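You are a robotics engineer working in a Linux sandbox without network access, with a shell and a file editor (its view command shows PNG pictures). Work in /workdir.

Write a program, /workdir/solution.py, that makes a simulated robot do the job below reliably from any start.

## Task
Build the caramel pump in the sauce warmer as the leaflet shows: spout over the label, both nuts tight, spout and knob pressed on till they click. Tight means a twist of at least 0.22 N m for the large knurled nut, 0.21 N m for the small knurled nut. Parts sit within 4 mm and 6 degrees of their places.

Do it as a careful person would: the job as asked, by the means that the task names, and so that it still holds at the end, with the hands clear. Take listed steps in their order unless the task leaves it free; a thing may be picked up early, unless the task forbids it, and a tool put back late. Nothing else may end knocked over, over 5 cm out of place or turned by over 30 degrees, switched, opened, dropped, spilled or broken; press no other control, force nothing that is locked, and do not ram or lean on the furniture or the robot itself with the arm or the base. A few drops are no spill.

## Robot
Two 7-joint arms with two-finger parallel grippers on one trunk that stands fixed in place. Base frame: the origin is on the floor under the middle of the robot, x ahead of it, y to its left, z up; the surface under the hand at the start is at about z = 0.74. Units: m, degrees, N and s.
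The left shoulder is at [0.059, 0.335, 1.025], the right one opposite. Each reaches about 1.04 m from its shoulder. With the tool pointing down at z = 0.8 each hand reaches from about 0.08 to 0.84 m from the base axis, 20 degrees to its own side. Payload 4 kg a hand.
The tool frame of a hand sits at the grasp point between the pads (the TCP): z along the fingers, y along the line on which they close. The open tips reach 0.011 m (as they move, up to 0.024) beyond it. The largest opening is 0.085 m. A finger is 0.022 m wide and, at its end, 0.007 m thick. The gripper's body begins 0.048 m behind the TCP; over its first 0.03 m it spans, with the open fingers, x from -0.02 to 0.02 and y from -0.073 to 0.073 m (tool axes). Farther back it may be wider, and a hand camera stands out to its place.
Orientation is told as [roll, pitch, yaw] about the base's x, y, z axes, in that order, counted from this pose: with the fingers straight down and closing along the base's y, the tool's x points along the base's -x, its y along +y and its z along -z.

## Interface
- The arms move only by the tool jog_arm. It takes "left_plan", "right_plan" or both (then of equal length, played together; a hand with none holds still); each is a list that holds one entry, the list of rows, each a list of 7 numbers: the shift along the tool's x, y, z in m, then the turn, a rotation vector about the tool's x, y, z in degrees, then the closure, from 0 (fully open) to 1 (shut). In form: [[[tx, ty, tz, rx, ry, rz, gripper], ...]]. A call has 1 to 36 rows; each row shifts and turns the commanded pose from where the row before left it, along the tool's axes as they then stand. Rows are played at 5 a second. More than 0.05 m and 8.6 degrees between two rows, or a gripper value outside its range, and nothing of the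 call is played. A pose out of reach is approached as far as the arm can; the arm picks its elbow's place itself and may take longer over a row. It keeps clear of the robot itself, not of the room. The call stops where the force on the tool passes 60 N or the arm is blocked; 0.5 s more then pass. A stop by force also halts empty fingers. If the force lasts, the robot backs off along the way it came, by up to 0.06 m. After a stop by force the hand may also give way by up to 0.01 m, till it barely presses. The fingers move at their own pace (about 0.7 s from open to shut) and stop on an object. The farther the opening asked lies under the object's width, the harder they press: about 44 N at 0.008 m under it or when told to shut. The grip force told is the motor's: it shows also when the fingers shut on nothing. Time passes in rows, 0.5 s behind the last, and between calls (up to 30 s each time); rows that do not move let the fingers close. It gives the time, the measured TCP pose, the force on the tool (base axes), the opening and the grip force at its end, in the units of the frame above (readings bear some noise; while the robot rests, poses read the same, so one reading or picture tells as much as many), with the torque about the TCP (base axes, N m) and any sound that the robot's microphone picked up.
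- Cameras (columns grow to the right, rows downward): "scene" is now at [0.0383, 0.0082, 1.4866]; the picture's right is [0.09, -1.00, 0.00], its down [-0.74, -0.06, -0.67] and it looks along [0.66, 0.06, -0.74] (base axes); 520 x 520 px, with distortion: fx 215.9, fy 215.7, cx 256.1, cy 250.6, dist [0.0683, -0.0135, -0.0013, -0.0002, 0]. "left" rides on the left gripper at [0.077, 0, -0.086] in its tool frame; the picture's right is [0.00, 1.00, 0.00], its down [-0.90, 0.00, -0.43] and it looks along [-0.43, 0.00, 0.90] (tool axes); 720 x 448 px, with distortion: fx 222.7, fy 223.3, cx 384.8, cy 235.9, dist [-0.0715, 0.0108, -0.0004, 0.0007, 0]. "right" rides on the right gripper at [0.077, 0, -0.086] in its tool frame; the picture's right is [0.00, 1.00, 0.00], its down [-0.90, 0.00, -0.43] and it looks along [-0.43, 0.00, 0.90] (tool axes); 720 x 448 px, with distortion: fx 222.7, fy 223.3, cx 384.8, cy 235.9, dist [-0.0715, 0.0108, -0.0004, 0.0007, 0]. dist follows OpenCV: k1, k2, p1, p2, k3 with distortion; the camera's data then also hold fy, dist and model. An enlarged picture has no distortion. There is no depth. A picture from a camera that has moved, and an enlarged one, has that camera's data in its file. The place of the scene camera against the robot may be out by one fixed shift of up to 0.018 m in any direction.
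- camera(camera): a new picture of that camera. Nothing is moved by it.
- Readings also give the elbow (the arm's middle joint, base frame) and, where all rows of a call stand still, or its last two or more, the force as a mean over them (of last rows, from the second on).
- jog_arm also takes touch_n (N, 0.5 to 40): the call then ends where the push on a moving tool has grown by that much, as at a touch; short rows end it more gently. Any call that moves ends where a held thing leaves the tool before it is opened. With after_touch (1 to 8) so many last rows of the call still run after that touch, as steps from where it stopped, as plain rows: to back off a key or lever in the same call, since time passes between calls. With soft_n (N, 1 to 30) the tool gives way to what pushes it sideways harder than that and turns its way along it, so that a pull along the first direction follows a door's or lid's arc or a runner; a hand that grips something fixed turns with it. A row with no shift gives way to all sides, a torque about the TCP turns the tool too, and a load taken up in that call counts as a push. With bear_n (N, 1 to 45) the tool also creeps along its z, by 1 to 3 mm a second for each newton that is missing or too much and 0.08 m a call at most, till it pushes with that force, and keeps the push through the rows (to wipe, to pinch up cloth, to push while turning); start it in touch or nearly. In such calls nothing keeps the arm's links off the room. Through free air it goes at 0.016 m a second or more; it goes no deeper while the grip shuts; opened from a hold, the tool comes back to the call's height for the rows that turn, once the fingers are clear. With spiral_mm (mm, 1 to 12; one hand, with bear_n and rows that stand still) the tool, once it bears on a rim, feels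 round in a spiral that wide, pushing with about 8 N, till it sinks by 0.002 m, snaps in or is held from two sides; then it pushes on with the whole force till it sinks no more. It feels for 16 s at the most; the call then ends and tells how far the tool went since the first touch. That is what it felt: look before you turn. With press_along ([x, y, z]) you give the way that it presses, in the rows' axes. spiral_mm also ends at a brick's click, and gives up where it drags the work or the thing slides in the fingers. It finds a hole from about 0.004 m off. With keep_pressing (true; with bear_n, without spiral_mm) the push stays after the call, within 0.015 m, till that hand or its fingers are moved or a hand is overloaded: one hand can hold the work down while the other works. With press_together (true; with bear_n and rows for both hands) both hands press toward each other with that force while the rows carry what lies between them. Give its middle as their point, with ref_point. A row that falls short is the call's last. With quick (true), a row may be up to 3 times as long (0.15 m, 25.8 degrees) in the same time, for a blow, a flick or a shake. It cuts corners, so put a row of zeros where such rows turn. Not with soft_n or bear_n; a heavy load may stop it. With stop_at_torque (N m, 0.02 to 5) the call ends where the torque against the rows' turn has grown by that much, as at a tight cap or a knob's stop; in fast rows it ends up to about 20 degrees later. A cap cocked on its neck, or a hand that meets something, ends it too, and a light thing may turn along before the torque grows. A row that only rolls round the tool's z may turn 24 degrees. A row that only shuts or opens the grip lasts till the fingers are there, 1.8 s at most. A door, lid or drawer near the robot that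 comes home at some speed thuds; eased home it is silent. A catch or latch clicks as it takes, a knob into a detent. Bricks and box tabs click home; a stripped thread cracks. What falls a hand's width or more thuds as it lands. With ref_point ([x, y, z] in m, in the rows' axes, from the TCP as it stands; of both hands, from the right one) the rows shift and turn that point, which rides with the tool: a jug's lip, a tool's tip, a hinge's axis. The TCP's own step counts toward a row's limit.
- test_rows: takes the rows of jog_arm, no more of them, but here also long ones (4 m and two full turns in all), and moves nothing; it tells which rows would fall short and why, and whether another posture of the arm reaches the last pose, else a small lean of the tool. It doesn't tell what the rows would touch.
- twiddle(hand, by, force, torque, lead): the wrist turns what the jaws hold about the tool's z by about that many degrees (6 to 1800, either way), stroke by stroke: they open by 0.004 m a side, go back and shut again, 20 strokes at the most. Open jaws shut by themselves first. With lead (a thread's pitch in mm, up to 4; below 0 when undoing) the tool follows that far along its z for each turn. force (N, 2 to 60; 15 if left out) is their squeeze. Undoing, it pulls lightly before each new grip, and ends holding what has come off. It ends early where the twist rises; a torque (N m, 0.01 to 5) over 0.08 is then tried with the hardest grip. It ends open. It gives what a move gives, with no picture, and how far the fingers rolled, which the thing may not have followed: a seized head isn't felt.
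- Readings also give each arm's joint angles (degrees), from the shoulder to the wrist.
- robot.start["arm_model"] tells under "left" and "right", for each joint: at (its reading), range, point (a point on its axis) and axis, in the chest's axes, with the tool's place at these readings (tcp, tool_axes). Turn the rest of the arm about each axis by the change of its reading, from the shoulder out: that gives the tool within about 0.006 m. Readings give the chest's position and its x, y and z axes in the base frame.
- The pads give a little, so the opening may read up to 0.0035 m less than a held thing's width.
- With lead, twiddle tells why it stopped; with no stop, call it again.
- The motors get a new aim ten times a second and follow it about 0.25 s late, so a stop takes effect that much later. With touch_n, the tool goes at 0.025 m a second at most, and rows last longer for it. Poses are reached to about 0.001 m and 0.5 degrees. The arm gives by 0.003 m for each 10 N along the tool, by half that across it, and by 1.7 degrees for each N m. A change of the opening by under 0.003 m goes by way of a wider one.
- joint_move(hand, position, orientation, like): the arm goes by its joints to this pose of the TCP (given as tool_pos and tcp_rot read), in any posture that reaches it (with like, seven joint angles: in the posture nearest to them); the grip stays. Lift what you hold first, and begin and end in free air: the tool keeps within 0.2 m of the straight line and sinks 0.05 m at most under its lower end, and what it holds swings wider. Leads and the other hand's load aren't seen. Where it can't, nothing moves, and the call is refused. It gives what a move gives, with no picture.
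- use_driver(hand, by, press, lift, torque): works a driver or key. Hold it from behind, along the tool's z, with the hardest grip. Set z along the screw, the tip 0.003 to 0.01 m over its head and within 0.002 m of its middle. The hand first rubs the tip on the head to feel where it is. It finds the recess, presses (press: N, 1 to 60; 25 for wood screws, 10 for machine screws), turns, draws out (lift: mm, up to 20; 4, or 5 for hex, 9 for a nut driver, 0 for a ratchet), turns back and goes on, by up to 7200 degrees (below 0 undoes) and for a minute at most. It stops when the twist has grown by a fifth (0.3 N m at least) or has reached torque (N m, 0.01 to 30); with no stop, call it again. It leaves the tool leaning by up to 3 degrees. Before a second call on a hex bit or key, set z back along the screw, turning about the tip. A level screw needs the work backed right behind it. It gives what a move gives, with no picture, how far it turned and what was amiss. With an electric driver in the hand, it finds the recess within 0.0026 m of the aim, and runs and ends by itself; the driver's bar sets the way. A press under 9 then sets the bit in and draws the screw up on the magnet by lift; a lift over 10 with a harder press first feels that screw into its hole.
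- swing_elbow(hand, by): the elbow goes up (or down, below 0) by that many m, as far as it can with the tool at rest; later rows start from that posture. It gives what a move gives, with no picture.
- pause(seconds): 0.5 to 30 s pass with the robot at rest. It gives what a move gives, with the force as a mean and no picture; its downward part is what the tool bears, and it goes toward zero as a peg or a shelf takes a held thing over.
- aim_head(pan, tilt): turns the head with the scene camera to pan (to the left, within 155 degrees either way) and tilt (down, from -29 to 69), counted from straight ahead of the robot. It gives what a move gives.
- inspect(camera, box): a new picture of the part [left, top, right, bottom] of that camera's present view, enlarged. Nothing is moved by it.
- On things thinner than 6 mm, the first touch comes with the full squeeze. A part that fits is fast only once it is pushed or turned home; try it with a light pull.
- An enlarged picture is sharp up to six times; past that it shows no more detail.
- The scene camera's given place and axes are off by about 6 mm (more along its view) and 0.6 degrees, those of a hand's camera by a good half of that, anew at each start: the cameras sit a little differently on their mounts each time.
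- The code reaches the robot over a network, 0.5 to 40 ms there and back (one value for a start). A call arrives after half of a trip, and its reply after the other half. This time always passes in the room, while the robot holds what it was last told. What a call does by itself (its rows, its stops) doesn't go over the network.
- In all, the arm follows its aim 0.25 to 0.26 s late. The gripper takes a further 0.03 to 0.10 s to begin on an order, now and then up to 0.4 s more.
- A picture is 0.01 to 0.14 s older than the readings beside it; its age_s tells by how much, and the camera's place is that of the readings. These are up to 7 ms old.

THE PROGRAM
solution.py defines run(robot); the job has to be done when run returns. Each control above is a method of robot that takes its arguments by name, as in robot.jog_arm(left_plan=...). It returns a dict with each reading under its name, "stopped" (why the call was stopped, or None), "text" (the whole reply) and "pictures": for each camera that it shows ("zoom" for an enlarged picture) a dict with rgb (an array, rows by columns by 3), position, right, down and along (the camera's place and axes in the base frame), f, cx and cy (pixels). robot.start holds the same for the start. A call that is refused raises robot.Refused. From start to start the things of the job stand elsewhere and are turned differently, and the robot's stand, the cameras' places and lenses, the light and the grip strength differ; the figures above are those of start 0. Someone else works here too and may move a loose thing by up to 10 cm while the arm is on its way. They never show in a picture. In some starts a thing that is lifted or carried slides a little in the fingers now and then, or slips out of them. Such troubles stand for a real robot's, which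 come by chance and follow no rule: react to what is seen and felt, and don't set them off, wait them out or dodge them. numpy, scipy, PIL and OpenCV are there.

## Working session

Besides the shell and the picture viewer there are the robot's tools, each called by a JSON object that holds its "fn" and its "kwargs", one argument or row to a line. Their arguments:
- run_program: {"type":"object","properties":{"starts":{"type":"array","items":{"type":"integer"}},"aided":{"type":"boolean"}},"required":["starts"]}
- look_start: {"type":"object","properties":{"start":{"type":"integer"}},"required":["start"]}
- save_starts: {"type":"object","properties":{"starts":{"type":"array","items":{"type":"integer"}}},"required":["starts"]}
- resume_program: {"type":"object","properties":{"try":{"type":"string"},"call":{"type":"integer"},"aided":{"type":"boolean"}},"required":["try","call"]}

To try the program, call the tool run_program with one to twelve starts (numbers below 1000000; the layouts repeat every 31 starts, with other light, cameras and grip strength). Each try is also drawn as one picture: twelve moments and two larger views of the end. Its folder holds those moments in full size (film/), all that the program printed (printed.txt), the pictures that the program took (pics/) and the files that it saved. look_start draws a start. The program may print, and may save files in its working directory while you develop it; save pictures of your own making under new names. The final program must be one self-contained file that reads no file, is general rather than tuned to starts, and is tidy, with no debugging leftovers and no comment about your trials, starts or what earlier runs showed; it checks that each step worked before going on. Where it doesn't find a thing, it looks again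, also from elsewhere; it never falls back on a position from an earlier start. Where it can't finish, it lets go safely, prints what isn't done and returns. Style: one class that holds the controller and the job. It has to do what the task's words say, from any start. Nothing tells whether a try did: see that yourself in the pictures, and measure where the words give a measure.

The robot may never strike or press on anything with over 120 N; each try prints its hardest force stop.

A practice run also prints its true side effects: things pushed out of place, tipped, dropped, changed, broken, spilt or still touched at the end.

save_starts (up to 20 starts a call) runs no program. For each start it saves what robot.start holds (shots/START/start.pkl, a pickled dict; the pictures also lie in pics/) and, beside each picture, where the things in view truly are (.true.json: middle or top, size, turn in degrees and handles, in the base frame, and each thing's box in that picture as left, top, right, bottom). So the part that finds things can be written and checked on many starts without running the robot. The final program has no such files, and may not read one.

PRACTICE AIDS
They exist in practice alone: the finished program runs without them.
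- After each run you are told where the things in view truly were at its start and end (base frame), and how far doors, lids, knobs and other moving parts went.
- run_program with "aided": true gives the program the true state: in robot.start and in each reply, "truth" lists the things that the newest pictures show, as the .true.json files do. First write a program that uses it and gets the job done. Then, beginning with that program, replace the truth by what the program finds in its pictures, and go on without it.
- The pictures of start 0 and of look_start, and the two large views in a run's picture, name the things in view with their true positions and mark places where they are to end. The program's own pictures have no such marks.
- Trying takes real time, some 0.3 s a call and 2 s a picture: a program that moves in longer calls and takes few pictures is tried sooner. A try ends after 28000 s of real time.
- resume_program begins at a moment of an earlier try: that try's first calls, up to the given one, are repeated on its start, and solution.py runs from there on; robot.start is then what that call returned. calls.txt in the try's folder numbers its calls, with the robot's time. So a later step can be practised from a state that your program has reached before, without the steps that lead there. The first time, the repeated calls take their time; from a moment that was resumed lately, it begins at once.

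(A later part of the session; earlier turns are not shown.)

```bash
cd /workdir; cat src/40_finding.py src/30_seeing.py
```

```text
    # ----------------------------------------------------------------------------- finding

    def look(self, hand, points, distance=0.2, slope=0, bearing=0, margin=0.04):
        """A view of these points from that far, that much off the vertical and from that side,
        or from as near to this as the arm can; None if it gets to no such place."""
        target = (points.min(0) + points.max(0)) / 2
        outward = target - SHOULDER * [1, SIDE[hand], 1]
        leans, sides, backs = grid((0, 10, -10, 20, -20, 30), (0, 20, -20, 45, -45),
                                   (0, 0.04, 0.08, 0.14)).T
        heading = np.degrees(np.arctan2(outward[1], outward[0])) - SIDE[hand] * bearing + sides
        axes = (turn(heading[:, None] * Z) @ turn(-(slope + 12 + leans)[:, None] * Y)
                @ turn(180 * Z) @ FINGERS_DOWN)
        eyes = target - (distance + backs)[:, None] * (axes @ turn(-12 * Y) @ Z)
        poses = frame(eyes - axes @ CAMERA_MOUNT[:3, 3], axes)
        outer = np.vstack([self.hand_points, self.finger_points(self.gap(hand))])
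        costs = (np.abs(leans) / 10 + np.abs(sides) / 40 + backs / 0.03
                 + self.strain(hand, shifted(poses, 0.02 * Z)))
        costs[self.clearance(self.height_map(0.02), place(poses, outer)) < 0.02] = np.inf
        for pose in poses[np.argsort(costs)[:min(4, np.isfinite(costs).sum())]]:
            if self.travel(hand, pose):
                return self.snap(hand, points, margin)
        return None

    def look_either(self, points, *where, **how):
        """The same with the hand in use if the points are near enough, else with the nearer."""
        def far(hand):
            shoulder = SHOULDER * [1, SIDE[hand], 1]
            return norm(points.mean(0) - shoulder) - 0.1 * (hand == self.active)

        for hand in sorted(HANDS, key=far):
            view = self.look(hand, points, *where, **how)
            if view:
                return [view]
        return []

    def overview(self, shift=0.0):
        """Views of the whole work area from well above the tallest thing."""
        views = []
        for hand, lanes in (('left', (0.42, 0.12)), ('right', (-0.5, -0.2))):
            for y, rows in zip(lanes, ((0.40, 0.62, 0.84), (0.84, 0.62, 0.40))):
                for x in rows:
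                    axes = turn((-12 if x < 0.7 else -18) * Y) @ turn(180 * Z) @ FINGERS_DOWN
                    eye = np.array([min(x, 0.8) - abs(shift) / 2, y + shift, 1.17])
                    if self.travel(hand, frame(eye - axes @ CAMERA_MOUNT[:3, 3], axes)):
                        tile = [x, y, TABLE] + grid((-0.16, 0.16), (-0.24, 0.24), [0])
                        views.append(self.snap(hand, tile, 0))
        return views

    def take_stock(self, names, views):
        """Search the views for each of these things in turn; True if all of them are plain."""
        ratings = []
        for name in names:
            self.things[name].pose = None
        for thing in (self.things[name] for name in names):
            for rests in (thing.rests if thing.may_lie else thing.rests[:1], thing.rests):
                thing.leads = self.search(thing, views, rests)
                thing.rating = thing.leads[0].rating if thing.leads else 0
                if thing.rating > SURE or len(rests) == len(thing.rests):
                    break
            thing.pose = thing.leads[0].pose if thing.leads else None
            ratings.append(thing.rating)
        return min(ratings) > LIKELY

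    def calibrate(self, views):
        """Learn how each camera really sits on its hand, from the warmer seen from all round, and
        return these close views."""
        warmer, taken = self.things['warmer'], []
        for hand, play in (('right', (5, 5, 0.1, 0.05, 0.05, 2)),
                           ('left', (0.2, 0.2, 0.1, 0.05, 0.05, 0.1))):
            top = place(warmer.pose, warmer.edges[:, :3])
            close = [self.look(hand, top, *where, margin=0.012) for where in
                     ((0.2, 0, -75), (0.28, 0, 75), (0.17, 0, 0), (0.22, 38, 55))]
            close = [view for view in close if view]
            if len(close) < 3:
                raise RuntimeError('the warmer could not be seen from close by')
            own = close + [view for view in views if view.hand == hand]
            for reach in (8 * MM, 3 * MM, 1.5 * MM):
                warmer.pose = self.fit(warmer, warmer.pose, own, play, reach, calibrate=True)
            if self.rate(warmer, warmer.pose[None], close)[0] < 0.25:
                raise RuntimeError('the warmer was not recognised')
            taken += close
        return taken

    def find_label(self, views):
        """Turn the warmer's frame so that its label is at the low end of x."""
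        warmer, shares = self.things['warmer'], []
        label = grid([-101], range(-40, 41, 8), range(25, 56, 6)) * MM
        ends = [warmer.pose, warmer.pose @ frame(rotation=turn(180 * Z))]
        for pose in ends:
            points, brown = place(pose, label), []
            for view in views:
                if dot(self.camera(view)[:3, 3] - points[0], pose[:3, 0]) < -0.05:
                    shown = points[self.unhidden(warmer, view, points)]
                    columns, rows = self.project(view, shown)[0].astype(int).T
                    brown += list(self.maps(view)[CHANNELS.index('brown'), rows, columns] / 200)
            shares.append(np.mean(brown) if brown else 0.15)
        warmer.pose = ends[np.argmax(shares)]

    def survey(self):
        """Find the table, the furniture on it and all parts."""
        for hand in HANDS:
            self.park(hand, afresh=True)
        for shift in (0.0, 0.07, -0.07):
            views = self.overview(shift)
            if {view.hand for view in views} != {*HANDS}:
                continue
            for hand in HANDS:
                self.balance(hand, [view for view in views if view.hand == hand])
            self.find_table(views)
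            if self.take_stock(('leaflet', 'warmer'), views):
                break
        else:
            raise RuntimeError('the warmer and its leaflet were not found')
        self.take_stock(('well', 'body'), views)
        close = self.calibrate(views)
        self.find_label(views + close)
        for view in views:
            view.maps, view.explained = None, set()
        self.take_stock([name for name in self.things if name != 'warmer'], views)
        for thing in self.things.values():
            if thing.sites and (thing.rating < SURE or thing.name in BALLS):
                self.locate(thing)
        self.compare_balls()

    def compare_balls(self):
        """Let the two balls change names if their close views fit better that way."""
        balls, leads = [self.things[name] for name in BALLS], []
        sightings = [(ball.pose, ball.views) for ball in balls]
        for ball in balls:
            ball.pose = None
        for ball, (pose, views) in product(balls, sightings):
            self.explain(views[0], ball)
            starts = shifted(pose, grid((-2, 0, 2), (-2, 0, 2), [0]) * MM)
            fits = [self.fit(ball, start, views, self.resting_play(pose)) for start in starts]
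            leads.append(max((self.lead(ball, fit, views) for fit in fits),
                             key=lambda lead: lead.rating))
        pairs = (leads[0], leads[3]), (leads[1], leads[2])
        for ball, lead in zip(balls, max(pairs, key=lambda pair: pair[0].rating * pair[1].rating)):
            ball.pose = lead.pose

    def study(self, thing, pose):
        """Look closely at a place where a thing seems to be; the lead that this gives, if any."""
        for _ in range(2):
            thing.pose, points = pose, place(pose, thing.points)
            views = self.look_either(points, 0.17 + 0.4 * thing.size)
            if not views:
                return None
            self.explain(views[0], thing)
            fitted = self.fit(thing, pose, views, self.resting_play(pose), 3 * MM)
            best = self.lead(thing, fitted, views)
            if best.rating < SURE or thing.dropped:
                best.worth *= 1.5 if thing.laid and not thing.dropped else 1
                best = max([best, *self.search(thing, views, near=pose[:3, 3])],
                           key=lambda lead: lead.worth)
            pose = best.pose
            off_centre = norm(place(pose, thing.points).mean(0) - points.mean(0))
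            if best.rating < FAINT or off_centre < 0.015:
                break
        if best.rating < FAINT:
            return None
        thing.pose = best.pose = pose = self.way_up(thing, pose, views[0])
        points = place(pose, thing.points)
        if thing.name not in BALLS and (self.propped(thing) or best.rating < LIKELY):
            views += self.look_either(points, 0.17 + 0.4 * thing.size, 30, 60)
            self.explain(views[-1], thing)
            best = self.lead(thing, self.fit(thing, pose, views, self.resting_play(pose)), views)
            tilted = self.leaning(thing, pose, views)
            if tilted.rating > 1.12 * best.rating and self.leans(thing, tilted.pose):
                best = tilted
        best.views = views
        return best

    def way_up(self, thing, pose, view):
        """A standing thing's pose with its hollow end up or down, as a view from above shows it:
        the hollow is darker than its rim."""
        if not thing.mouth or abs(pose[2, 2]) < 0.9:
            return pose
        mouth_down, mouth_up = sorted((pose, pose @ frame(2 * thing.centre, turn(180 * Y))),
                                      key=lambda pose: place(pose, thing.mouth[0])[0, 0, 2])
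        rim, hollow = (np.median(self.brightness(view, place(mouth_up, points)))
                       for points in thing.mouth)
        return mouth_up if hollow < 0.78 * rim else mouth_down

    def propped(self, thing):
        """Whether a thing is on or against another one."""
        points = place(thing.pose, thing.points)
        heights = self.height_map(0.1 * thing.size, [thing.name])
        around = -self.clearance(heights, points * [1, 1, 0])
        return max(around, points[:, 2].min()) > TABLE + 0.004

    @staticmethod
    def leans(thing, pose):
        """Whether a pose is none of those in which a thing rests by itself."""
        return min(between(pose[2, :3], rest[2, :3]) for rest in thing.rests) > 3

    def clues(self, thing):
        """Poses at which to look for a thing: where it was, near there, and then anywhere."""
        if thing.pose is not None:
            thing.last_seen = place(thing.pose, thing.centre[None])[0]
            yield thing.pose
        if thing.last_seen is not None:
            area = thing.last_seen * [1, 1, 0] + grid((-0.13, 0.13), (-0.13, 0.13), [TABLE])
            views = self.look_either(area, 0.4)
            thing.leads = self.search(thing, views)[:2] + thing.leads
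        for shift in (None, 0.07, -0.07):
            if shift:
                fixed = 'warmer', 'leaflet', *self.built
                loose = [name for name in self.things if name not in fixed]
                self.take_stock(loose, self.overview(shift))
            for _ in range(min(len(thing.leads), 6)):
                lead = thing.leads.pop(0)
                if lead.rating > FAINT:
                    yield lead.pose

    def locate(self, thing):
        """Make sure of where a loose thing lies. A doubtful sighting counts only when no better
        one turns up."""
        tried, best = [], None
        for pose in self.clues(thing):
            centre = place(pose, thing.centre[None])[0]
            if all(norm(centre - earlier) > 0.008 for earlier in tried):
                tried.append(centre)
                lead, thing.pose = self.study(thing, pose), None
                if lead and (best is None or lead.rating > best.rating):
                    best = lead
                if best and best.rating > thing.enough:
                    break
        if best is None:
            thing.pose = None
            raise RuntimeError(f'the {thing.name} was not found')
        thing.pose, thing.views, thing.leads, thing.dropped = best.pose, best.views, [], False
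        thing.enough = min(thing.enough, 0.8 * best.rating)

    # ------------------------------------------------------------------------------ seeing

    def snap(self, hand, points, margin=0.03):
        """An enlarged picture of these points from where the hand is."""
        lens = self.lens[hand]
        rays = place(np.linalg.inv(self.pose(hand) @ CAMERA_MOUNT), points)
        flat = np.clip(rays[:, :2] / np.maximum(rays[:, 2:], 0.01), -1.5, 1.5)
        square = dot(flat, flat)[:, None]
        pixels = flat * (1 + lens['dist'][0] * square + lens['dist'][1] * square ** 2) * lens['f']
        pixels += [lens['cx'], lens['cy']]
        distance, limits = norm(rays.mean(0)), np.array(lens['rgb'].shape[1::-1])
        half = np.ptp(pixels, axis=0) / 2 + margin / distance * lens['f']
        half = np.clip(half, [64, 40], limits / 2)
        middle = np.clip((pixels.min(0) + pixels.max(0)) / 2, half, limits - half)
        area = np.r_[middle - half, middle + half].astype(int).tolist()
        picture = self.call('inspect', camera=hand, box=area)['pictures']['zoom']
        return self.view(hand, picture, distance)

    def view(self, hand, picture, distance):
        """A picture with its camera, and a copy at the scale at which things are searched for."""
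        axes = np.transpose([picture[key] for key in ('right', 'down', 'along')])
        mount = frame(picture['position'], Rotation.from_matrix(axes).as_matrix())
        sharp = np.ascontiguousarray(picture['rgb'])
        zoom = max(1, picture['f'] / distance / PIXELS_PER_METRE)
        return SimpleNamespace(
            hand=hand, mount=mount, sharp=sharp, zoom=zoom, focal=picture['f'] / zoom,
            rgb=cv2.resize(sharp, None, fx=1 / zoom, fy=1 / zoom, interpolation=cv2.INTER_AREA),
            centre=(np.array([picture['cx'], picture['cy']]) + 0.5) / zoom - 0.5,
            own=moved(finger_solids(self.gap(hand)) + HAND_SOLIDS[:1], self.pose(hand)),
            scale=picture['f'] / zoom / distance, maps=None, explained=set())

    def camera(self, view):
        return view.mount @ self.mount_error[view.hand]

    def project(self, view, points):
        """Pixels of points in the base frame, and whether they lie in the picture."""
        camera = self.camera(view)
        rays = (points - camera[:3, 3]) @ camera[:3, :3]
        pixels = view.focal * rays[..., :2] / np.maximum(rays[..., 2:], 0.01) + view.centre
        return pixels, ((pixels > 3) & (pixels < np.array(view.rgb.shape[1::-1]) - 4)).all(-1)

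    def brightness(self, view, points):
        """The grey values at a table of points."""
        grey = cv2.GaussianBlur(np.float32(view.sharp).mean(2), (0, 0), 1)
        pixels = np.float32((self.project(view, points)[0] + 0.5) * view.zoom - 0.5)
        return cv2.remap(grey, pixels, None, cv2.INTER_LINEAR)
< truncated lines 281-347 >
...lf, view, wanted):
        """Make what is known to be in a view count as background, and wipe out its edges."""
        known = {other.name for other in self.others(wanted)} | {'fingers'}
        if not view.explained <= known:
            view.maps, view.explained = None, set()
        maps = self.maps(view)
        for name in known - view.explained:
            thing = self.things.get(name)
            solids = moved(thing.solids, thing.pose) if thing else view.own[:-1]
            hulls = [surface(solid, 1) for solid in solids]
            covered = cv2.dilate(self.cover(view, hulls), np.ones((7, 7)))
            traced = covered.copy()
            if name in SUPPORTS and covered.any():
                tops = [hull[hull[:, 2] > hull[:, 2].max() - 2 * MM] for hull in hulls]
                traced &= 1 - cv2.dilate(self.cover(view, tops), np.ones((11, 11)))
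                points, tangents = self.visible_edges(thing, thing.pose, view)
                reach = tangents * max(0.002, thing.size / 40)
                strokes = np.stack([points - reach, points + reach], 1)
                for ends in self.project(view, strokes)[0].astype(int):
                    cv2.line(traced, *ends.tolist(), 1, 3)
            maps[0, covered > 0] = 200
            maps[EDGE:, traced > 0] = 100
            maps[CHANNELS.index('shiny'), traced > 0] //= 2
        view.explained = known

    def unhidden(self, thing, view, points):
        """Which points lie in the picture and behind neither the fingers nor another thing."""
        eye, middle = self.camera(view)[:3, 3], points.reshape(-1, 3).mean(0)
        solids = list(view.own)
        for other in self.others(thing):
            offset, sight = place(other.pose, other.centre[None])[0] - eye, unit(middle - eye)
            if norm(offset - dot(offset, sight) * sight) < 0.7 * (other.size + thing.size):
                solids += moved(other.solids, other.pose)
        return self.project(view, points)[1] & (first_hit(solids, eye, points, 0.4 * MM)[1] > 1)

    def visible_edges(self, thing, pose, view):
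        """The edge points of a thing in this pose that a view can show, and their directions."""
        if not self.project(view, place(pose, thing.edges[:, :3]))[1].any():
            return np.zeros((2, 0, 3))
        points, shown = outline(thing, place(np.linalg.inv(pose), self.camera(view)[None, :3, 3]))
        points, tangents = place(pose, points[0]), thing.edges[:, 3:6] @ pose[:3, :3].T
        shown = shown[0] & self.unhidden(thing, view, points)
        shown &= norm(np.cross(tangents, unit(points - self.camera(view)[:3, 3]))) > 0.25
        return points[shown], tangents[shown]

    def rate(self, thing, poses, views, samples=None):
        """How well a thing's edges and colours at each pose agree with the views, from 0 to 1;
        roughly, if only so many samples are to be used."""
        if thing.sketches is None:
            all_round = thing.centre + 0.35 * SIGHT_LINES
            thing.sketches = [part[:, :150] for part in templates(thing, all_round)]
        tallies, best = np.zeros((2, 3, len(poses))), np.zeros(len(poses))
        centres = place(poses, thing.centre[None])[:, 0]
        for view in views:
            camera, (pixels, _) = self.camera(view), self.project(view, centres)
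            reach = 0.4 * thing.size * view.focal / norm(centres - camera[:3, 3])
            half = np.array(view.rgb.shape[1::-1]) / 2
            chosen = np.flatnonzero((np.abs(pixels - half) < half + reach[:, None]).all(1))
            if not len(chosen):
                continue
            local = np.float32(np.linalg.inv(camera) @ poses[chosen])
            eyes = -np.einsum('ni,nij->nj', local[:, :3, 3], local[:, :3, :3])
            if samples:
                sight = ((eyes - thing.centre) @ SIGHT_LINES.T).argmax(1)
                points, tangents, channels = (part[sight, :samples] for part in thing.sketches)
            else:
                points, tangents, channels = templates(thing, eyes)
            axes, origins = local[:, :3, :3], local[:, :3, 3:]
            x, y, z = np.swapaxes(axes @ np.swapaxes(points, 1, 2) + origins, 0, 1)
            dx, dy, dz = np.swapaxes(axes @ np.swapaxes(tangents, 1, 2), 0, 1)
            bearing = np.arctan2(dy - dz * y / z, dx - dz * x / z)
            bearing = np.rint(bearing * (DIRECTIONS / np.pi)).astype(int)
            u = (view.focal * x / z + float(view.centre[0] + 0.5)).astype(int)
            v = (view.focal * y / z + float(view.centre[1] + 0.5)).astype(int)
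            inside = (u > 0) & (u < 2 * half[0]) & (v > 0) & (v < 2 * half[1])
            if not samples:
                inside &= self.unhidden(thing, view, place(poses[chosen], points))
            coloured = (channels > 0) & (channels < EDGE)
            kinds = np.float32([channels == EDGE, coloured, channels == 0])
            layers = channels + (channels == EDGE) * (bearing % DIRECTIONS)
            answers = np.float32(self.maps(view)[layers, v * inside, u * inside] * inside) / 200
            tally = np.array([dot(kinds, answers), dot(kinds, np.float32(inside))])
            tally /= np.maximum(kinds.sum(2), 1)
            tallies[..., chosen] += tally
            best[chosen] = np.maximum(best[chosen], self.merit(tally) * (tally[1, 0] > 0.8))
        return np.maximum(self.merit(tallies), best) if samples else self.merit(tallies)

    @staticmethod
    def merit(tally):
        """One rating from the answers of a thing's edges, its colours and the table around it."""
        edges, colour, around = tally[0] / np.maximum(tally[1], 1e-6)
        seen = np.minimum(1, tally[1, 0] / 0.5)
        return seen * (0.2 + 0.8 * np.maximum(2 * edges - 1, 0)) * colour * (0.4 + 0.6 * around)

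    def edge_offsets(self, view, pixels, normals, reach):
        """How far along its normal the nearest strong edge is from each pixel, and how strong."""
        pixels, reach = (pixels + 0.5) * view.zoom - 0.5, reach * view.zoom
        steps = np.arange(-int(2 * reach), int(2 * reach) + 1) / 2
        across = normals[:, None, None] * steps[:, None, None]
        tangents = normals[:, ::-1] * [1, -1]
        along = tangents[:, None, None] * np.arange(-2, 3)[:, None] * 1.3 * view.zoom
        where = np.float32(pixels[:, None, None] + across + along).reshape(len(pixels), -1, 2)
        profile = cv2.remap(view.sharp, where, None, cv2.INTER_LINEAR,
                            borderMode=cv2.BORDER_REPLICATE)
        profile = np.log(profile.reshape(len(pixels), len(steps), -1, 3).mean(2) + 20)
        slope = norm(gaussian_filter1d(profile, 1.6, axis=1, order=1, mode='nearest')) * 2
        before, peak, after = slope[:, :-2], slope[:, 1:-1], slope[:, 2:]
        merit = (peak >= before) * (peak > after) * peak * np.exp(-1.2 * (steps[1:-1] / reach) ** 2)
        pick = np.arange(len(pixels)), merit.argmax(1)
        shift = (before - after)[pick] / np.minimum(2 * (before - 2 * peak + after)[pick], -1e-9)
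        offset = steps[1:-1][pick[1]] + np.clip(shift, -1, 1) / 2
        return offset / view.zoom, merit[pick] / (merit[pick] + 0.03)

    def fit(self, thing, pose, views, play, reach=2 * MM, pivot=None, calibrate=False):
        """Draw a thing's edges onto those in the views.  The play says how far it may shift (mm)
        and turn (degrees): a row of six, or of six for each of several ways."""
        play = np.diag(play) if np.ndim(play) == 1 else np.array(play)
        play = play * np.repeat([MM, np.pi / 180], 3)
        pivot = place(pose, (thing.centre if pivot is None else pivot)[None])[0]
        gone = np.zeros(len(play) + 6)
        hand, start, start_error = views[0].hand, pose, self.mount_error[views[0].hand]
        mount_play = calibrate * np.repeat([3 * MM, 0.008], 3)
        for share in (1, 1, 0.6, 0.6, 0.4, 0.4):
            rows, offsets, weights = [np.eye(len(gone))], [-gone], [np.ones(len(gone))]
            for view in views:
                points, tangents = self.visible_edges(thing, pose, view)
                if len(points) < 4:
                    continue
                camera, pixels = self.camera(view), self.project(view, points)[0]
                ahead = self.project(view, points + 1e-4 * tangents)[0]
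                normals = unit(ahead - pixels)[:, ::-1] * [1, -1]
                depth = (points - camera[:3, 3]) @ camera[:3, 2]
                window = max(2.5 / view.zoom, share * reach * view.focal / depth.mean())
                offset, strength = self.edge_offsets(view, pixels, normals, window)
                pull = np.c_[normals * view.focal, -dot(normals, pixels - view.centre)]
                pull /= depth[:, None]
                rays, push = (points - camera[:3, 3]) @ camera[:3, :3], pull @ camera[:3, :3].T
                rows.append(np.c_[np.c_[push, np.cross(points - pivot, push)] @ play.T,
                                  -np.c_[pull, np.cross(rays, pull)] * mount_play])
                offsets.append(offset)
                noise = 0.7 / view.zoom + 0.5 * MM * view.focal / depth.mean()
                weights.append(strength / (1 + (2.5 * offset / window) ** 2) / noise ** 2)
            root = np.sqrt(np.concatenate(weights))
            gone += np.linalg.lstsq(np.vstack(rows) * root[:, None],
                                    np.concatenate(offsets) * root, rcond=None)[0]
            motion, error = gone[:-6] @ play, gone[-6:] * mount_play
            pose = frame(pivot + motion[:3], turn(np.degrees(motion[3:]))) @ frame(-pivot) @ start
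            self.mount_error[hand] = start_error @ frame(error[:3], turn(np.degrees(error[3:])))
        return pose

    @staticmethod
    def resting_play(pose):
        """The play of a thing that stands or lies on something."""
        return (5, 5, 0.1, 0.1, 0.1, 5) if abs(pose[2, 2]) > 0.999 else (5, 5, 0.3, 0.7, 0.7, 5)

    @staticmethod
    def hint(view, thing, colour):
        """The pixels that have a thing's telling colour and some edge near them."""
        span = np.ones((2 * int(min(0.25 * thing.size, 0.03) * view.scale) + 1,) * 2)
        coloured = cv2.dilate(view.maps[CHANNELS.index(colour)],
                              span if thing.size < 0.05 else np.ones((5, 5)))
        return (coloured > 110) & (cv2.dilate(view.maps[EDGE:].max(0), span) > 150)

    def search(self, thing, views, rests=None, near=None):
        """Leads on where a thing may be, on the table or on other things, best first."""
        step = max(2 * MM, thing.size / 22)
        low, high = WORK_AREA if near is None else (near[:2] - 0.14, near[:2] + 0.14)
        spots = grid(np.arange(low[0], high[0], step), np.arange(low[1], high[1], step))
        heights = self.height_map(0, [thing.name])
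        spots = np.c_[spots, -self.clearance(heights, np.c_[spots, 0 * spots[:, 0]][:, None])]
        spots = spots[(spots[:, 2] < TABLE + 0.125) & (self.inside_table(spots) > 0.015)]
        for view in views:
            self.explain(view, thing)
        found = []
        for rest in thing.rests if rests is None else rests:
            upright, hinted = abs(rest[2, 2]) > 0.99, np.zeros(len(spots), bool)
            for view in views:
                hint = self.hint(view, thing, thing.anchor_colours[0 if upright else -1])
                pixels, inside = self.project(view, spots + place(rest, thing.anchor[None]))
                hinted[inside] |= hint[tuple(pixels[inside, ::-1].astype(int).T)]
            sweep = 360 / (thing.symmetry if upright else 1)
            yaws = np.arange(0, sweep, 360 if sweep < 20 else 8)
            yaws = yaws[np.abs(wrap(yaws)) < 90] if thing.name in ('warmer', 'leaflet') else yaws
            trials = np.c_[np.repeat(spots[hinted], len(yaws), 0), np.tile(yaws, hinted.sum())]
            if not len(trials):
                continue
            sideways = -step, 0, step
            nudges = grid(sideways, sideways, [0], (-8, 0, 8) if len(yaws) > 1 else [0])
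            ratings = [self.rate(thing, spun(part) @ rest, views, 32)
                       for part in np.array_split(trials, len(trials) // 4000 + 1)]
            trials = trials[np.argsort(-np.concatenate(ratings))[:2500]]
            for scale, keep in ((0.5, 24), (0.25, 12), (0.12, 8), (0, 5)):
                poses = spun(trials) @ rest
                ratings, kept = self.rate(thing, poses, views, 150), []
                while len(kept) < keep and ratings.max() > 0:
                    kept.append(ratings.argmax())
                    apart = np.abs(trials - trials[kept[-1]])
                    alike = (norm(apart[:, :2]) < 1.5 * step) & (np.abs(wrap(apart[:, 3])) < 13)
                    ratings[alike] = 0
                if not kept:
                    break
                trials = (trials[kept, None] + scale * nudges).reshape(-1, 4)
            for pose in poses[kept]:
                pose = self.fit(thing, pose, views, self.resting_play(pose), step)
                found.append(self.lead(thing, pose, views))
        return sorted(found, key=lambda lead: -lead.worth)

    def lead(self, thing, pose, views):
        """A pose with its rating, and its worth against the thing's other poses: more if it
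        accounts for more edges, less if it is perched high up."""
        inner = place(pose, (thing.points[::5] + thing.centre) / 2)
        taken = distance_to(self.obstacles(thing), inner)
        rating = self.rate(thing, pose[None], views)[0] * (1 - 0.8 * np.mean(taken == 0))
        edges = outline(thing, thing.centre + 0.3 * pose[None, 2, :3])[1].sum()
        perched = place(pose, thing.points)[:, 2].min() > TABLE + 0.015
        worth = rating * edges ** 0.4 * (0.6 if perched else 1)
        return SimpleNamespace(pose=pose, rating=rating, worth=worth)

    def leaning(self, thing, pose, views, hanging=False):
        """The best pose near this one in which a thing leans on whatever is under it, or, if it
        may be hanging on a rod or in a hole, the best one at any height."""
        heights, chance = self.height_map(0, [thing.name]), np.random.default_rng(0)
        poses = pose[None]
        for scale in (1.6, 1, 0.6, 0.35, 0.35, 0.2, 0.2) if hanging else (1, 0.6, 0.35, 0.2):
            poses = poses[chance.integers(len(poses), size=4000 if hanging else 700)]
            centres = place(poses, thing.centre[None])[:, 0]
            shifts, leans = chance.normal(0, scale, (2, len(poses), 3))
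            poses = (frame(centres + shifts * (0.003 + thing.size / 20), turn(leans * [13, 13, 6]))
                     @ frame(-centres) @ poses)
            if not hanging:
                afloat = self.clearance(heights, place(poses, thing.points))
                poses = shifted(poses, -afloat[:, None] * Z)
            poses = poses[np.argsort(-self.rate(thing, poses, views, 150))[:len(poses) // 70]]
        leads = [self.lead(thing, self.fit(thing, pose, views, (2, 2, 1.5, 3, 3, 3)), views)
                 for pose in poses[:3]]
        return max(leads, key=lambda lead: lead.rating)
```

```bash
cd /workdir; cat src/00_head.py src/20_motion.py
```

```text
"""Builds the caramel pump in the sauce warmer, in the order of the leaflet.

Every thing has a small model made of boxes and cylinders.  The hand cameras find a thing by
matching its model's edges and colours; a planner then picks a hand and a grasp that suit both
the place where it lies and its seat, by way of the table where it has to be stood up or passed
to the other hand.  Lengths are in metres (the model tables in millimetres), angles in degrees,
and poses are 4 x 4 matrices in the base frame.
"""
from contextlib import suppress
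from itertools import product
from types import SimpleNamespace

import cv2
import numpy as np
from scipy.ndimage import distance_transform_edt, gaussian_filter1d
from scipy.spatial import ConvexHull
from scipy.spatial.transform import Rotation

MM = 0.001
X, Y, Z = np.eye(3)

# The robot.
HANDS = ('left', 'right')
SIDE = {'left': 1, 'right': -1}
SHOULDER = np.array([0.06, 0.33, 1.025])
UPPER_ARM, FOREARM, WRIST_TO_TCP = 0.4208, 0.3143, 0.3095
JOINT_LIMITS = np.array([[-100, -30, -1, 9, -130, 15, -150], [75, 115, 1, 135, 130, 112, 150]])
FULL_OPENING = 0.085
FINGERS_DOWN = np.diag([-1.0, 1.0, -1.0])

# The table: its height, its millimetre map and the part of it that is searched.
TABLE = 0.74
MAP_CORNER, MAP_CELLS = np.array([0.1, -0.9]), (1100, 1700)
WORK_AREA = np.array([[0.27, -0.76], [1.03, 0.62]])

# Things that others may lie on, parts that are hard to see, and those that are stood up first.
SUPPORTS = ('warmer', 'drying board', 'cover', 'well', 'first collar', 'second collar')
BALLS = ('large ball', 'small ball')
SLENDER = ('spout', 'plunger', 'spring')
STOOD_FIRST = ('well', 'body', 'small nut', 'large nut', 'knob')

# The scale of the search, the grades of a sighting, and what the planner charges for each move.
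PIXELS_PER_METRE = 1500
PLAIN, SURE, LIKELY, FAINT = 0.67, 0.55, 0.38, 0.15
RELAY_COST = 5


# ---------------------------------------------------------------------------------- geometry

def turn(vector):
    """Rotation matrix (or matrices) of a rotation vector in degrees."""
    return Rotation.from_rotvec(np.radians(vector)).as_matrix()


def angles(matrix):
    """Rotation vector in degrees of a rotation matrix."""
    return np.degrees(Rotation.from_matrix(matrix).as_rotvec())


def frame(origin=(0, 0, 0), rotation=np.eye(3)):
    """Pose (or poses) from an origin and a rotation matrix."""
    origin, rotation = np.asarray(origin, float), np.asarray(rotation)
    pose = np.zeros(np.broadcast_shapes(origin.shape[:-1], rotation.shape[:-2]) + (4, 4))
    pose[..., :3, :3], pose[..., :3, 3], pose[..., 3, 3] = rotation, origin, 1
    return pose


def spun(rows):
    """Level poses from rows of x, y, z and a turn about the vertical."""
    return frame(rows[:, :3], turn(rows[:, 3:] * Z))


def place(pose, points):
    """Points given in the pose's frame, in the frame around it."""
    return points @ np.swapaxes(pose[..., :3, :3], -1, -2) + pose[..., None, :3, 3]


def shifted(pose, shift):
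    return frame(pose[..., :3, 3] + shift, pose[..., :3, :3])


def backed(pose, distance):
    """A tool pose drawn back along its fingers."""
    return shifted(pose, -np.asarray(distance)[..., None] * pose[..., :3, 2])


def norm(vectors):
    return np.sqrt(dot(vectors, vectors))


def unit(vectors):
    return vectors / np.maximum(norm(vectors), 1e-12)[..., None]


def dot(a, b):
    return np.einsum('...i,...i', a, b)


def between(a, b):
    """The angle between two directions."""
    return np.degrees(np.arccos(np.clip(dot(unit(a), unit(b)), -1, 1)))


def swing(a, b):
    """Rotation vector of the shortest turn from direction a to direction b."""
    return unit(np.cross(a, b)) * between(a, b)[..., None]


def wrap(degrees):
    return (degrees + 180) % 360 - 180


def grid(*axes):
    """All combinations of the values along these axes, one in each row."""
    return np.stack(np.meshgrid(*axes, indexing='ij'), -1).reshape(-1, len(axes))


def spread(low, high, step):
    """Evenly spaced values, both ends included, at most a step apart."""
    return np.linspace(low, high, int(np.ceil(abs(high - low) / step - 1e-6)) + 1)


# ------------------------------------------------------------------------------------- solids

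def box(x, y, z, colour=None):
    """A solid box from its three ranges in mm."""
    limits = np.sort([x, y, z]) * MM
    return SimpleNamespace(shape='box', pose=frame(limits.mean(1)), colour=colour,
                           half=np.diff(limits)[:, 0] / 2)


def rod(start, end, radius, colour=None):
    """A solid cylinder between two points in mm."""
    start, end = np.array(start) * MM, np.array(end) * MM
    return SimpleNamespace(shape='rod', pose=frame((start + end) / 2, turn(swing(Z, end - start))),
                           half=np.array([radius * MM, radius * MM, norm(end - start) / 2]),
                           colour=colour)


def post(radius, low, high, colour=None, x=0):
    """An upright cylinder; one without a colour marks a hole or a spot of no telling colour."""
    return rod((x, 0, low), (x, 0, high), radius, colour)


def sphere(radius, colour):
    return SimpleNamespace(shape='ball', pose=frame(radius * MM * Z), colour=colour,
                           half=np.full(3, radius * MM))


def tub(outer, inner, floor, height, colour):
    """The four walls and the floor of an open box, from its half sizes in mm."""
    (a, b), (c, d) = outer, inner
    return ([box((-c, c), (-d, d), (0, floor), colour)]
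            + [box((s * c, s * a), (-b, b), (0, height), colour) for s in (-1, 1)]
            + [box((-a, a), (s * d, s * b), (0, height), colour) for s in (-1, 1)])


def moved(solids, pose):
    return [SimpleNamespace(**{**vars(solid), 'pose': pose @ solid.pose}) for solid in solids]


def surface(solid, step):
    """Points on a solid's surface, about a step apart."""
    a, b, c = solid.half
    if solid.shape == 'box':
        points = grid(spread(-a, a, step), spread(-b, b, step), spread(-c, c, step))
        points = points[(np.abs(points) > solid.half - 1e-9).any(1)]
    else:
        rings = [(a, z) for z in spread(-c, c, step)]
        rings += [(r, z) for r in spread(0, a, step)[:-1] for z in (-c, c)]
        if solid.shape == 'ball':
            rings = [(a * np.sin(t), a * np.cos(t)) for t in spread(0, np.pi, 0.8)]
        points = np.array([(r * np.cos(t), r * np.sin(t), z) for r, z in rings
                           for t in spread(0, 2 * np.pi, min(0.53, step / max(r, 1e-6)))[1:]])
    return place(solid.pose, points)


def distance_to(solids, points):
    """How far each point is from the nearest solid; zero inside."""
    nearest = np.full(points.shape[:-1], np.inf)
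    for solid in solids:
        local = np.abs((points - solid.pose[:3, 3]) @ solid.pose[:3, :3])
        if solid.shape == 'box':
            apart = norm(np.maximum(local - solid.half, 0))
        elif solid.shape == 'rod':
            apart = np.hypot(np.maximum(norm(local[..., :2]) - solid.half[0], 0),
                             np.maximum(local[..., 2] - solid.half[2], 0))
        else:
            apart = np.maximum(norm(local) - solid.half[0], 0)
        nearest = np.minimum(nearest, apart)
    return nearest


def first_hit(solids, eyes, points, shrink=0.0):
    """Which solid each ray from an eye through a point meets first (-1 for none), and where:
    0 at the eye, 1 at the point."""
    which, where = np.full(points.shape[:-1], -1), np.full(points.shape[:-1], np.inf)
    for index, solid in enumerate(solids):
        half = solid.half - shrink
        if half.min() <= 0:
            continue
        start = (eyes - solid.pose[:3, 3]) @ solid.pose[:3, :3] / half
        ray = (points - eyes) @ solid.pose[:3, :3] / half + 1e-12
        curved = {'box': 0, 'rod': 2, 'ball': 3}[solid.shape]
        enter, leave = 0.0, np.inf
        for axis in range(curved, 3):
            middle, reach = -start[..., axis] / ray[..., axis], np.abs(1 / ray[..., axis])
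            enter, leave = np.maximum(enter, middle - reach), np.minimum(leave, middle + reach)
        if curved:
            start, ray = start[..., :curved], ray[..., :curved]
            middle = -dot(start, ray) / dot(ray, ray)
            reach = np.sqrt(np.maximum(middle ** 2 - (dot(start, start) - 1) / dot(ray, ray), 0))
            enter, leave = np.maximum(enter, middle - reach), np.minimum(leave, middle + reach)
        hit = (enter < leave) & (enter < where)
        which, where = np.where(hit, index, which), np.where(hit, enter, where)
    return which, where


def fingertip(opening):
    """How far the fingertips reach beyond the TCP at this opening."""
    return -0.0325 + np.sqrt(0.0571 ** 2 - (opening / 2 - 0.0055) ** 2)


def finger_solids(opening):
    """The two fingers at this opening, in the tool's frame."""
    half, tip = opening / 2 / MM, fingertip(opening) / MM
    return [box((-x, x), (s * (half + inner), s * (half + outer)), (tip - back, tip - front))
            for s in (-1, 1) for x, inner, outer, front, back in FINGER]


# A finger as boxes, in mm: half width, inner and outer side from the pad, both ends from the tip.
FINGER = ((11, 0, 7.5, 0, 38), (8, 7, 14, 8, 38), (14, 0, 22, 37, 46), (14, 0, 32, 44, 56),
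          (18, 0, 40, 56, 70))
HAND_SOLIDS = [box((-20, 20), (-66, 66), (-95, -50)), post(44, -150, -70), post(47, -350, -150),
               box((40, 97), (-18, 18), (-125, -78)), box((20, 80), (-46, 46), (-185, -130)),
               box((-55, -30), (-22, 22), (-120, -80))]
CAMERA_MOUNT = frame((0.077, 0, -0.086), turn(-25.5 * Y) @ turn(90 * Z))


class PumpBuilder:
    """The controller of the two arms and the job that they do."""

    def __init__(self, robot):
        self.robot = robot
        self.readings = robot.start
        self.aim = {hand: self.pose(hand) for hand in HANDS}
        self.opening = dict.fromkeys(HANDS, FULL_OPENING)
        self.lens = {hand: robot.start['pictures'][hand] for hand in HANDS}
        self.mount_error = {hand: np.eye(4) for hand in HANDS}
        self.hand_points = np.vstack([surface(solid, 0.016) for solid in HAND_SOLIDS])
        self.cast = {}
        self.table_sides = None
        self.things = {thing.name: thing for thing in catalogue()}
        self.built = []
        self.failed_grasps = []
        self.held = None
        self.active = None
        self.snapped = False

    # ------------------------------------------------------------------------------ moving

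    def call(self, control, **arguments):
        """Work one of the robot's controls; keep its readings, and note if a part clicks home."""
        reply = getattr(self.robot, control)(**arguments)
        if 'left_tool_pos' in reply:
            self.readings = reply
        self.snapped |= any(sound in str(reply.get('heard')) for sound in ('snap', 'click'))
        return reply

    def pose(self, hand):
        rotation = Rotation.from_euler('xyz', self.readings[f'{hand}_tcp_rot'], degrees=True)
        return frame(self.readings[f'{hand}_tool_pos'], rotation.as_matrix() @ FINGERS_DOWN)

    def gap(self, hand):
        return self.readings[f'{hand}_opening']

    def arm(self, hand):
        return self.readings[f'{hand}_joint angles']

    def follow(self, hand, poses, step=0.04, still=0, **options):
        """Move straight from pose to pose; True if the hand got to the last one."""
        closure = float(np.clip(1 - self.opening[hand] / FULL_OPENING, 0, 1))
        rows, last = [], self.aim[hand]
        for pose in poses:
            shift, spin = pose[:3, 3] - last[:3, 3], angles(last[:3, :3].T @ pose[:3, :3])
            count = max(1, int(np.ceil(max(norm(shift) / step, norm(spin) / 8) - 1e-6)))
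            for i in range(count):
                axes = last[:3, :3] @ turn(spin * i / count)
                rows.append([*(shift @ axes / count).tolist(), *(spin / count).tolist(), closure])
            last = pose
        rows += [[0.0] * 6 + [closure]] * still
        for first in range(0, len(rows), 36):
            reply = self.call('jog_arm', **{f'{hand}_plan': [rows[first:first + 36]]}, **options)
            self.check_hold(hand)
            upset = reply['stopped'] or any('out of reach' in key for key in reply)
            if upset:
                break
        now = self.pose(hand)
        arrived = (not upset and norm(now[:3, 3] - last[:3, 3]) < 0.009
                   and norm(angles(now[:3, :3].T @ last[:3, :3])) < 2.5)
        self.aim[hand] = last if arrived and 'bear_n' not in options else now
        return arrived

    def check_hold(self, hand):
        """Break off if the held thing has just left the fingers; its place is then unknown."""
        thing, lost = self.held, 'left the tool' in str(self.readings['stopped'])
        if thing and (lost or self.gap(hand) < thing.least_gap):
            thing.last_seen = place(self.pose(hand) @ thing.grip, thing.centre[None])[0]
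            thing.pose, thing.dropped, thing.may_lie = None, True, True
            self.held, self.aim[hand] = None, self.pose(hand)
            self.set_fingers(hand, thing.grip_opening)
            raise InterruptedError(f'The {thing.name} slipped out of the fingers.')

    def settle(self, hand, goal, tolerance=0.0006):
        """Go slowly to a near pose, and correct until the hand is that close across z."""
        for _ in range(7):
            if not self.follow(hand, [goal], step=0.008, still=1):
                return False
            now = self.pose(hand)
            error, spin = now[:3, 3] - goal[:3, 3], angles(now[:3, :3] @ goal[:3, :3].T)
            if norm(error[:2]) < tolerance and abs(error[2]) < 0.0012 and norm(spin) < 0.5:
                break
            self.aim[hand] = frame(goal[:3, 3] + 0.4 * error, turn(0.7 * spin) @ goal[:3, :3])
        return True

    def set_fingers(self, hand, opening):
        self.opening[hand] = opening
        self.follow(hand, [self.aim[hand]])

    def joints(self, hand, poses):
        """Joint angles that reach these poses with the elbow up, and whether the arm can."""
        mirror = np.array([1, SIDE[hand], 1])
        along, across = poses[..., :3, 2] * mirror, poses[..., :3, 1] * mirror * SIDE[hand]
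        reach = poses[..., :3, 3] * mirror - WRIST_TO_TCP * along - SHOULDER
        azimuth = np.arctan2(reach[..., 1], reach[..., 0])
        cosine = (dot(reach, reach) - UPPER_ARM ** 2 - FOREARM ** 2) / (2 * UPPER_ARM * FOREARM)
        elbow = np.arccos(np.clip(cosine, -1, 1))
        shoulder = (np.arctan2(norm(reach[..., :2]), reach[..., 2])
                    - np.arctan2(FOREARM * np.sin(elbow), UPPER_ARM + FOREARM * np.cos(elbow)))
        out = np.stack([np.cos(azimuth), np.sin(azimuth), 0 * azimuth], -1)
        slope = (shoulder + elbow)[..., None]
        forearm = np.sin(slope) * out + np.cos(slope) * Z
        hinge, bend = np.cross(Z, out), unit(np.cross(forearm, along))
        twist = np.arctan2(dot(np.cross(hinge, bend), forearm), dot(hinge, bend))
        roll = np.arctan2(dot(np.cross(bend, -across), along), dot(bend, -across))
        joints = np.degrees(np.stack([-azimuth, shoulder, 0 * elbow, elbow, twist,
                                      np.radians(between(forearm, along)), roll], -1))
        within = ((joints > JOINT_LIMITS[0]) & (joints < JOINT_LIMITS[1])).all(-1)
        return joints, within & (norm(poses[..., :2, 3]) > 0.28)

    @staticmethod
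    def least_bend(joints):
        """The bend left in the wrist should the elbow swing round; at zero the wrist flips over."""
        elbow, twist, bend = np.radians(np.moveaxis(joints[..., 3:6], -1, 0))
        cone = np.arctan2(UPPER_ARM * np.sin(elbow), FOREARM + UPPER_ARM * np.cos(elbow))
        cosine = np.cos(cone) * np.cos(bend) - np.sin(cone) * np.sin(bend) * np.cos(twist)
        return np.degrees(np.arccos(cosine) - cone)

    def height_map(self, margin, without=()):
        """The top of whatever stands within the margin of each millimetre of the table."""
        tops = []
        for thing in self.things.values():
            if thing.pose is not None and thing is not self.held and thing.name not in without:
                for points in thing.hulls:
                    points = place(thing.pose, points)
                    tops.append((points[:, 2].max(), (points[:, 1::-1] - MAP_CORNER[::-1]) / MM))
        heights = np.full(MAP_CELLS, TABLE, np.float32)
        for top, outline in sorted(tops, key=lambda item: item[0]):
            outline = cv2.convexHull(np.round(outline).astype(np.int32))
            cv2.fillConvexPoly(heights, outline, float(top))
            cv2.polylines(heights, [outline], True, float(top), 2 * round(margin / MM) + 1)
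        return heights

    @staticmethod
    def clearance(heights, points):
        """How far each set of points stays above a height map, or above each of several."""
        cells = np.rint((points[..., :2] - MAP_CORNER) / MM).astype(int)
        cells = np.clip(cells, 0, np.array(MAP_CELLS) - 1)
        return (points[..., 2] - heights[..., cells[..., 0], cells[..., 1]]).min(-1)

    @staticmethod
    def finger_points(opening):
        return np.vstack([surface(solid, 0.008) for solid in finger_solids(opening)])

    def route(self, hand, goal, margin):
        """Poses from the hand's aim to the goal that pass over or by everything, or None."""
        start = self.aim[hand]
        points = [self.hand_points, self.finger_points(self.gap(hand))]
        if self.held:
            points.append(place(self.held.grip, self.held.points))
        points, heights = np.vstack(points), self.height_map(margin)
        a, b = start[:3, 3], goal[:3, 3]
        lean = swing(start[:3, 2], goal[:3, 2])
        twist = angles((turn(lean) @ start[:3, :3]).T @ goal[:3, :3])[2]
        roll = self.joints(hand, start)[0][6]
        roll += 360 * round((self.arm(hand)[6] - roll) / 360)
        rolled = self.joints(hand, goal)[0][6] - roll
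        twist += 360 * round((SIDE[hand] * rolled - twist) / 360)
        inward = unit((SHOULDER * [1, SIDE[hand], 1] - (a + b) / 2) * [1, 1, 0])
        aside = unit(np.cross(Z, b - a))
        floor = min(a[2], b[2]) if self.held else max(min(a[2], b[2]), TABLE + 0.15)
        best = None
        detours = 0 * Z, 0.08 * inward, -0.1 * inward, 0.2 * inward, 0.12 * aside, -0.12 * aside
        for detour, pace in product(detours, (0, 0.9, -0.9)):
            length = norm((b - a)[:2]) + 1.5 * norm(detour)
            count = int(max(length / 0.03, (abs(twist) + norm(lean)) / 7.5)) + 1
            share = np.linspace(0, 1, 3 * count + 1)[:, None]
            leaned = share + pace * share * (1 - share)
            poses = frame(a + share * (b - a) + np.sin(np.pi * share) * detour,
                          turn(leaned * lean) @ start[:3, :3] @ turn(share * twist * Z))
            needed = poses[:, 2, 3] + 0.015 - self.clearance(heights, place(poses, points))
            needed = np.array([needed[max(0, 3 * i - 2):3 * i + 3].max() for i in range(count + 1)])
            needed[[0, -1]] = np.maximum(needed[[0, -1]], [a[2], b[2]])
            poses = poses[::3]
            apart = norm(poses[:, None, :2, 3] - poses[None, :, :2, 3])
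            needed = (needed - 1.2 * apart).max(1)
            for rank, lowest in enumerate((floor, max(a[2], b[2]), min(floor, TABLE + 0.1), TABLE)):
                poses[:, 2, 3] = np.maximum(needed, lowest)
                joints = self.joints(hand, poses)[0]
                if joints[:, 3].min() > 5 and joints[:, 5].max() < 116:
                    beyond = np.maximum(JOINT_LIMITS[0] - joints, joints - JOINT_LIMITS[1])
                    awkward = max(0, beyond.max(), 10 - self.least_bend(joints).min(),
                                  min(8, *joints[[0, -1], 1]) - joints[:, 1].min())
                    climb = max(0, needed.max() - max(a[2], b[2], floor))
                    cost = (1.5 * norm(detour) + 0.01 * abs(pace) + 0.02 * (rank + awkward)
                            + 2 * climb)
                    if best is None or cost < best[0]:
                        best = cost, [*poses.copy(), goal]
            if best and best[0] < 0.05 + 1.5 * norm(detour):
                break

    def needs_reset(self, hand):
        """Whether an idle arm has flipped over in its shoulder or its wrist, or is about to."""
        swivel, shoulder, twist, _, _, wrist, _ = self.arm(hand)
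        flipped = abs(swivel) > 125 or wrist < -5 or (shoulder < 10 and abs(twist) > 60)
        return flipped and not self.held

    def travel(self, hand, goal):
        """Take a hand to a pose in free air, with the other arm out of the way."""
        if self.active not in (None, hand):
            self.park(self.active)
        for _ in range(2):
            if self.needs_reset(hand):
                self.park(hand, afresh=True)
            self.active = hand
            path = self.route(hand, goal, 0.012) or self.route(hand, goal, 0.004)
            if path is None:
                return False
            arrived = self.follow(hand, path, step=0.03 if self.held else 0.045, still=1)
            if self.readings['stopped'] or arrived and not self.needs_reset(hand):
                break
        return arrived

    def park(self, hand, afresh=False):
        """Draw an arm back to its own side, and give it its usual posture again."""
        rest = frame((0.42, 0.58 * SIDE[hand], 1.08), turn(180 * Z) @ FINGERS_DOWN)
        self.active = None
        if afresh or not self.travel(hand, rest) or abs(self.arm(hand)[2]) > 35:
            self.follow(hand, [shifted(self.aim[hand], max(0, 1.08 - self.aim[hand][2, 3]) * Z)])
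            with suppress(self.robot.Refused):
                self.call('joint_move', hand=hand, position=rest[:3, 3].tolist(),
                          orientation=[0, 0, 180], like=self.joints(hand, rest)[0].tolist())
            self.aim[hand] = self.pose(hand)
        self.active = None
```

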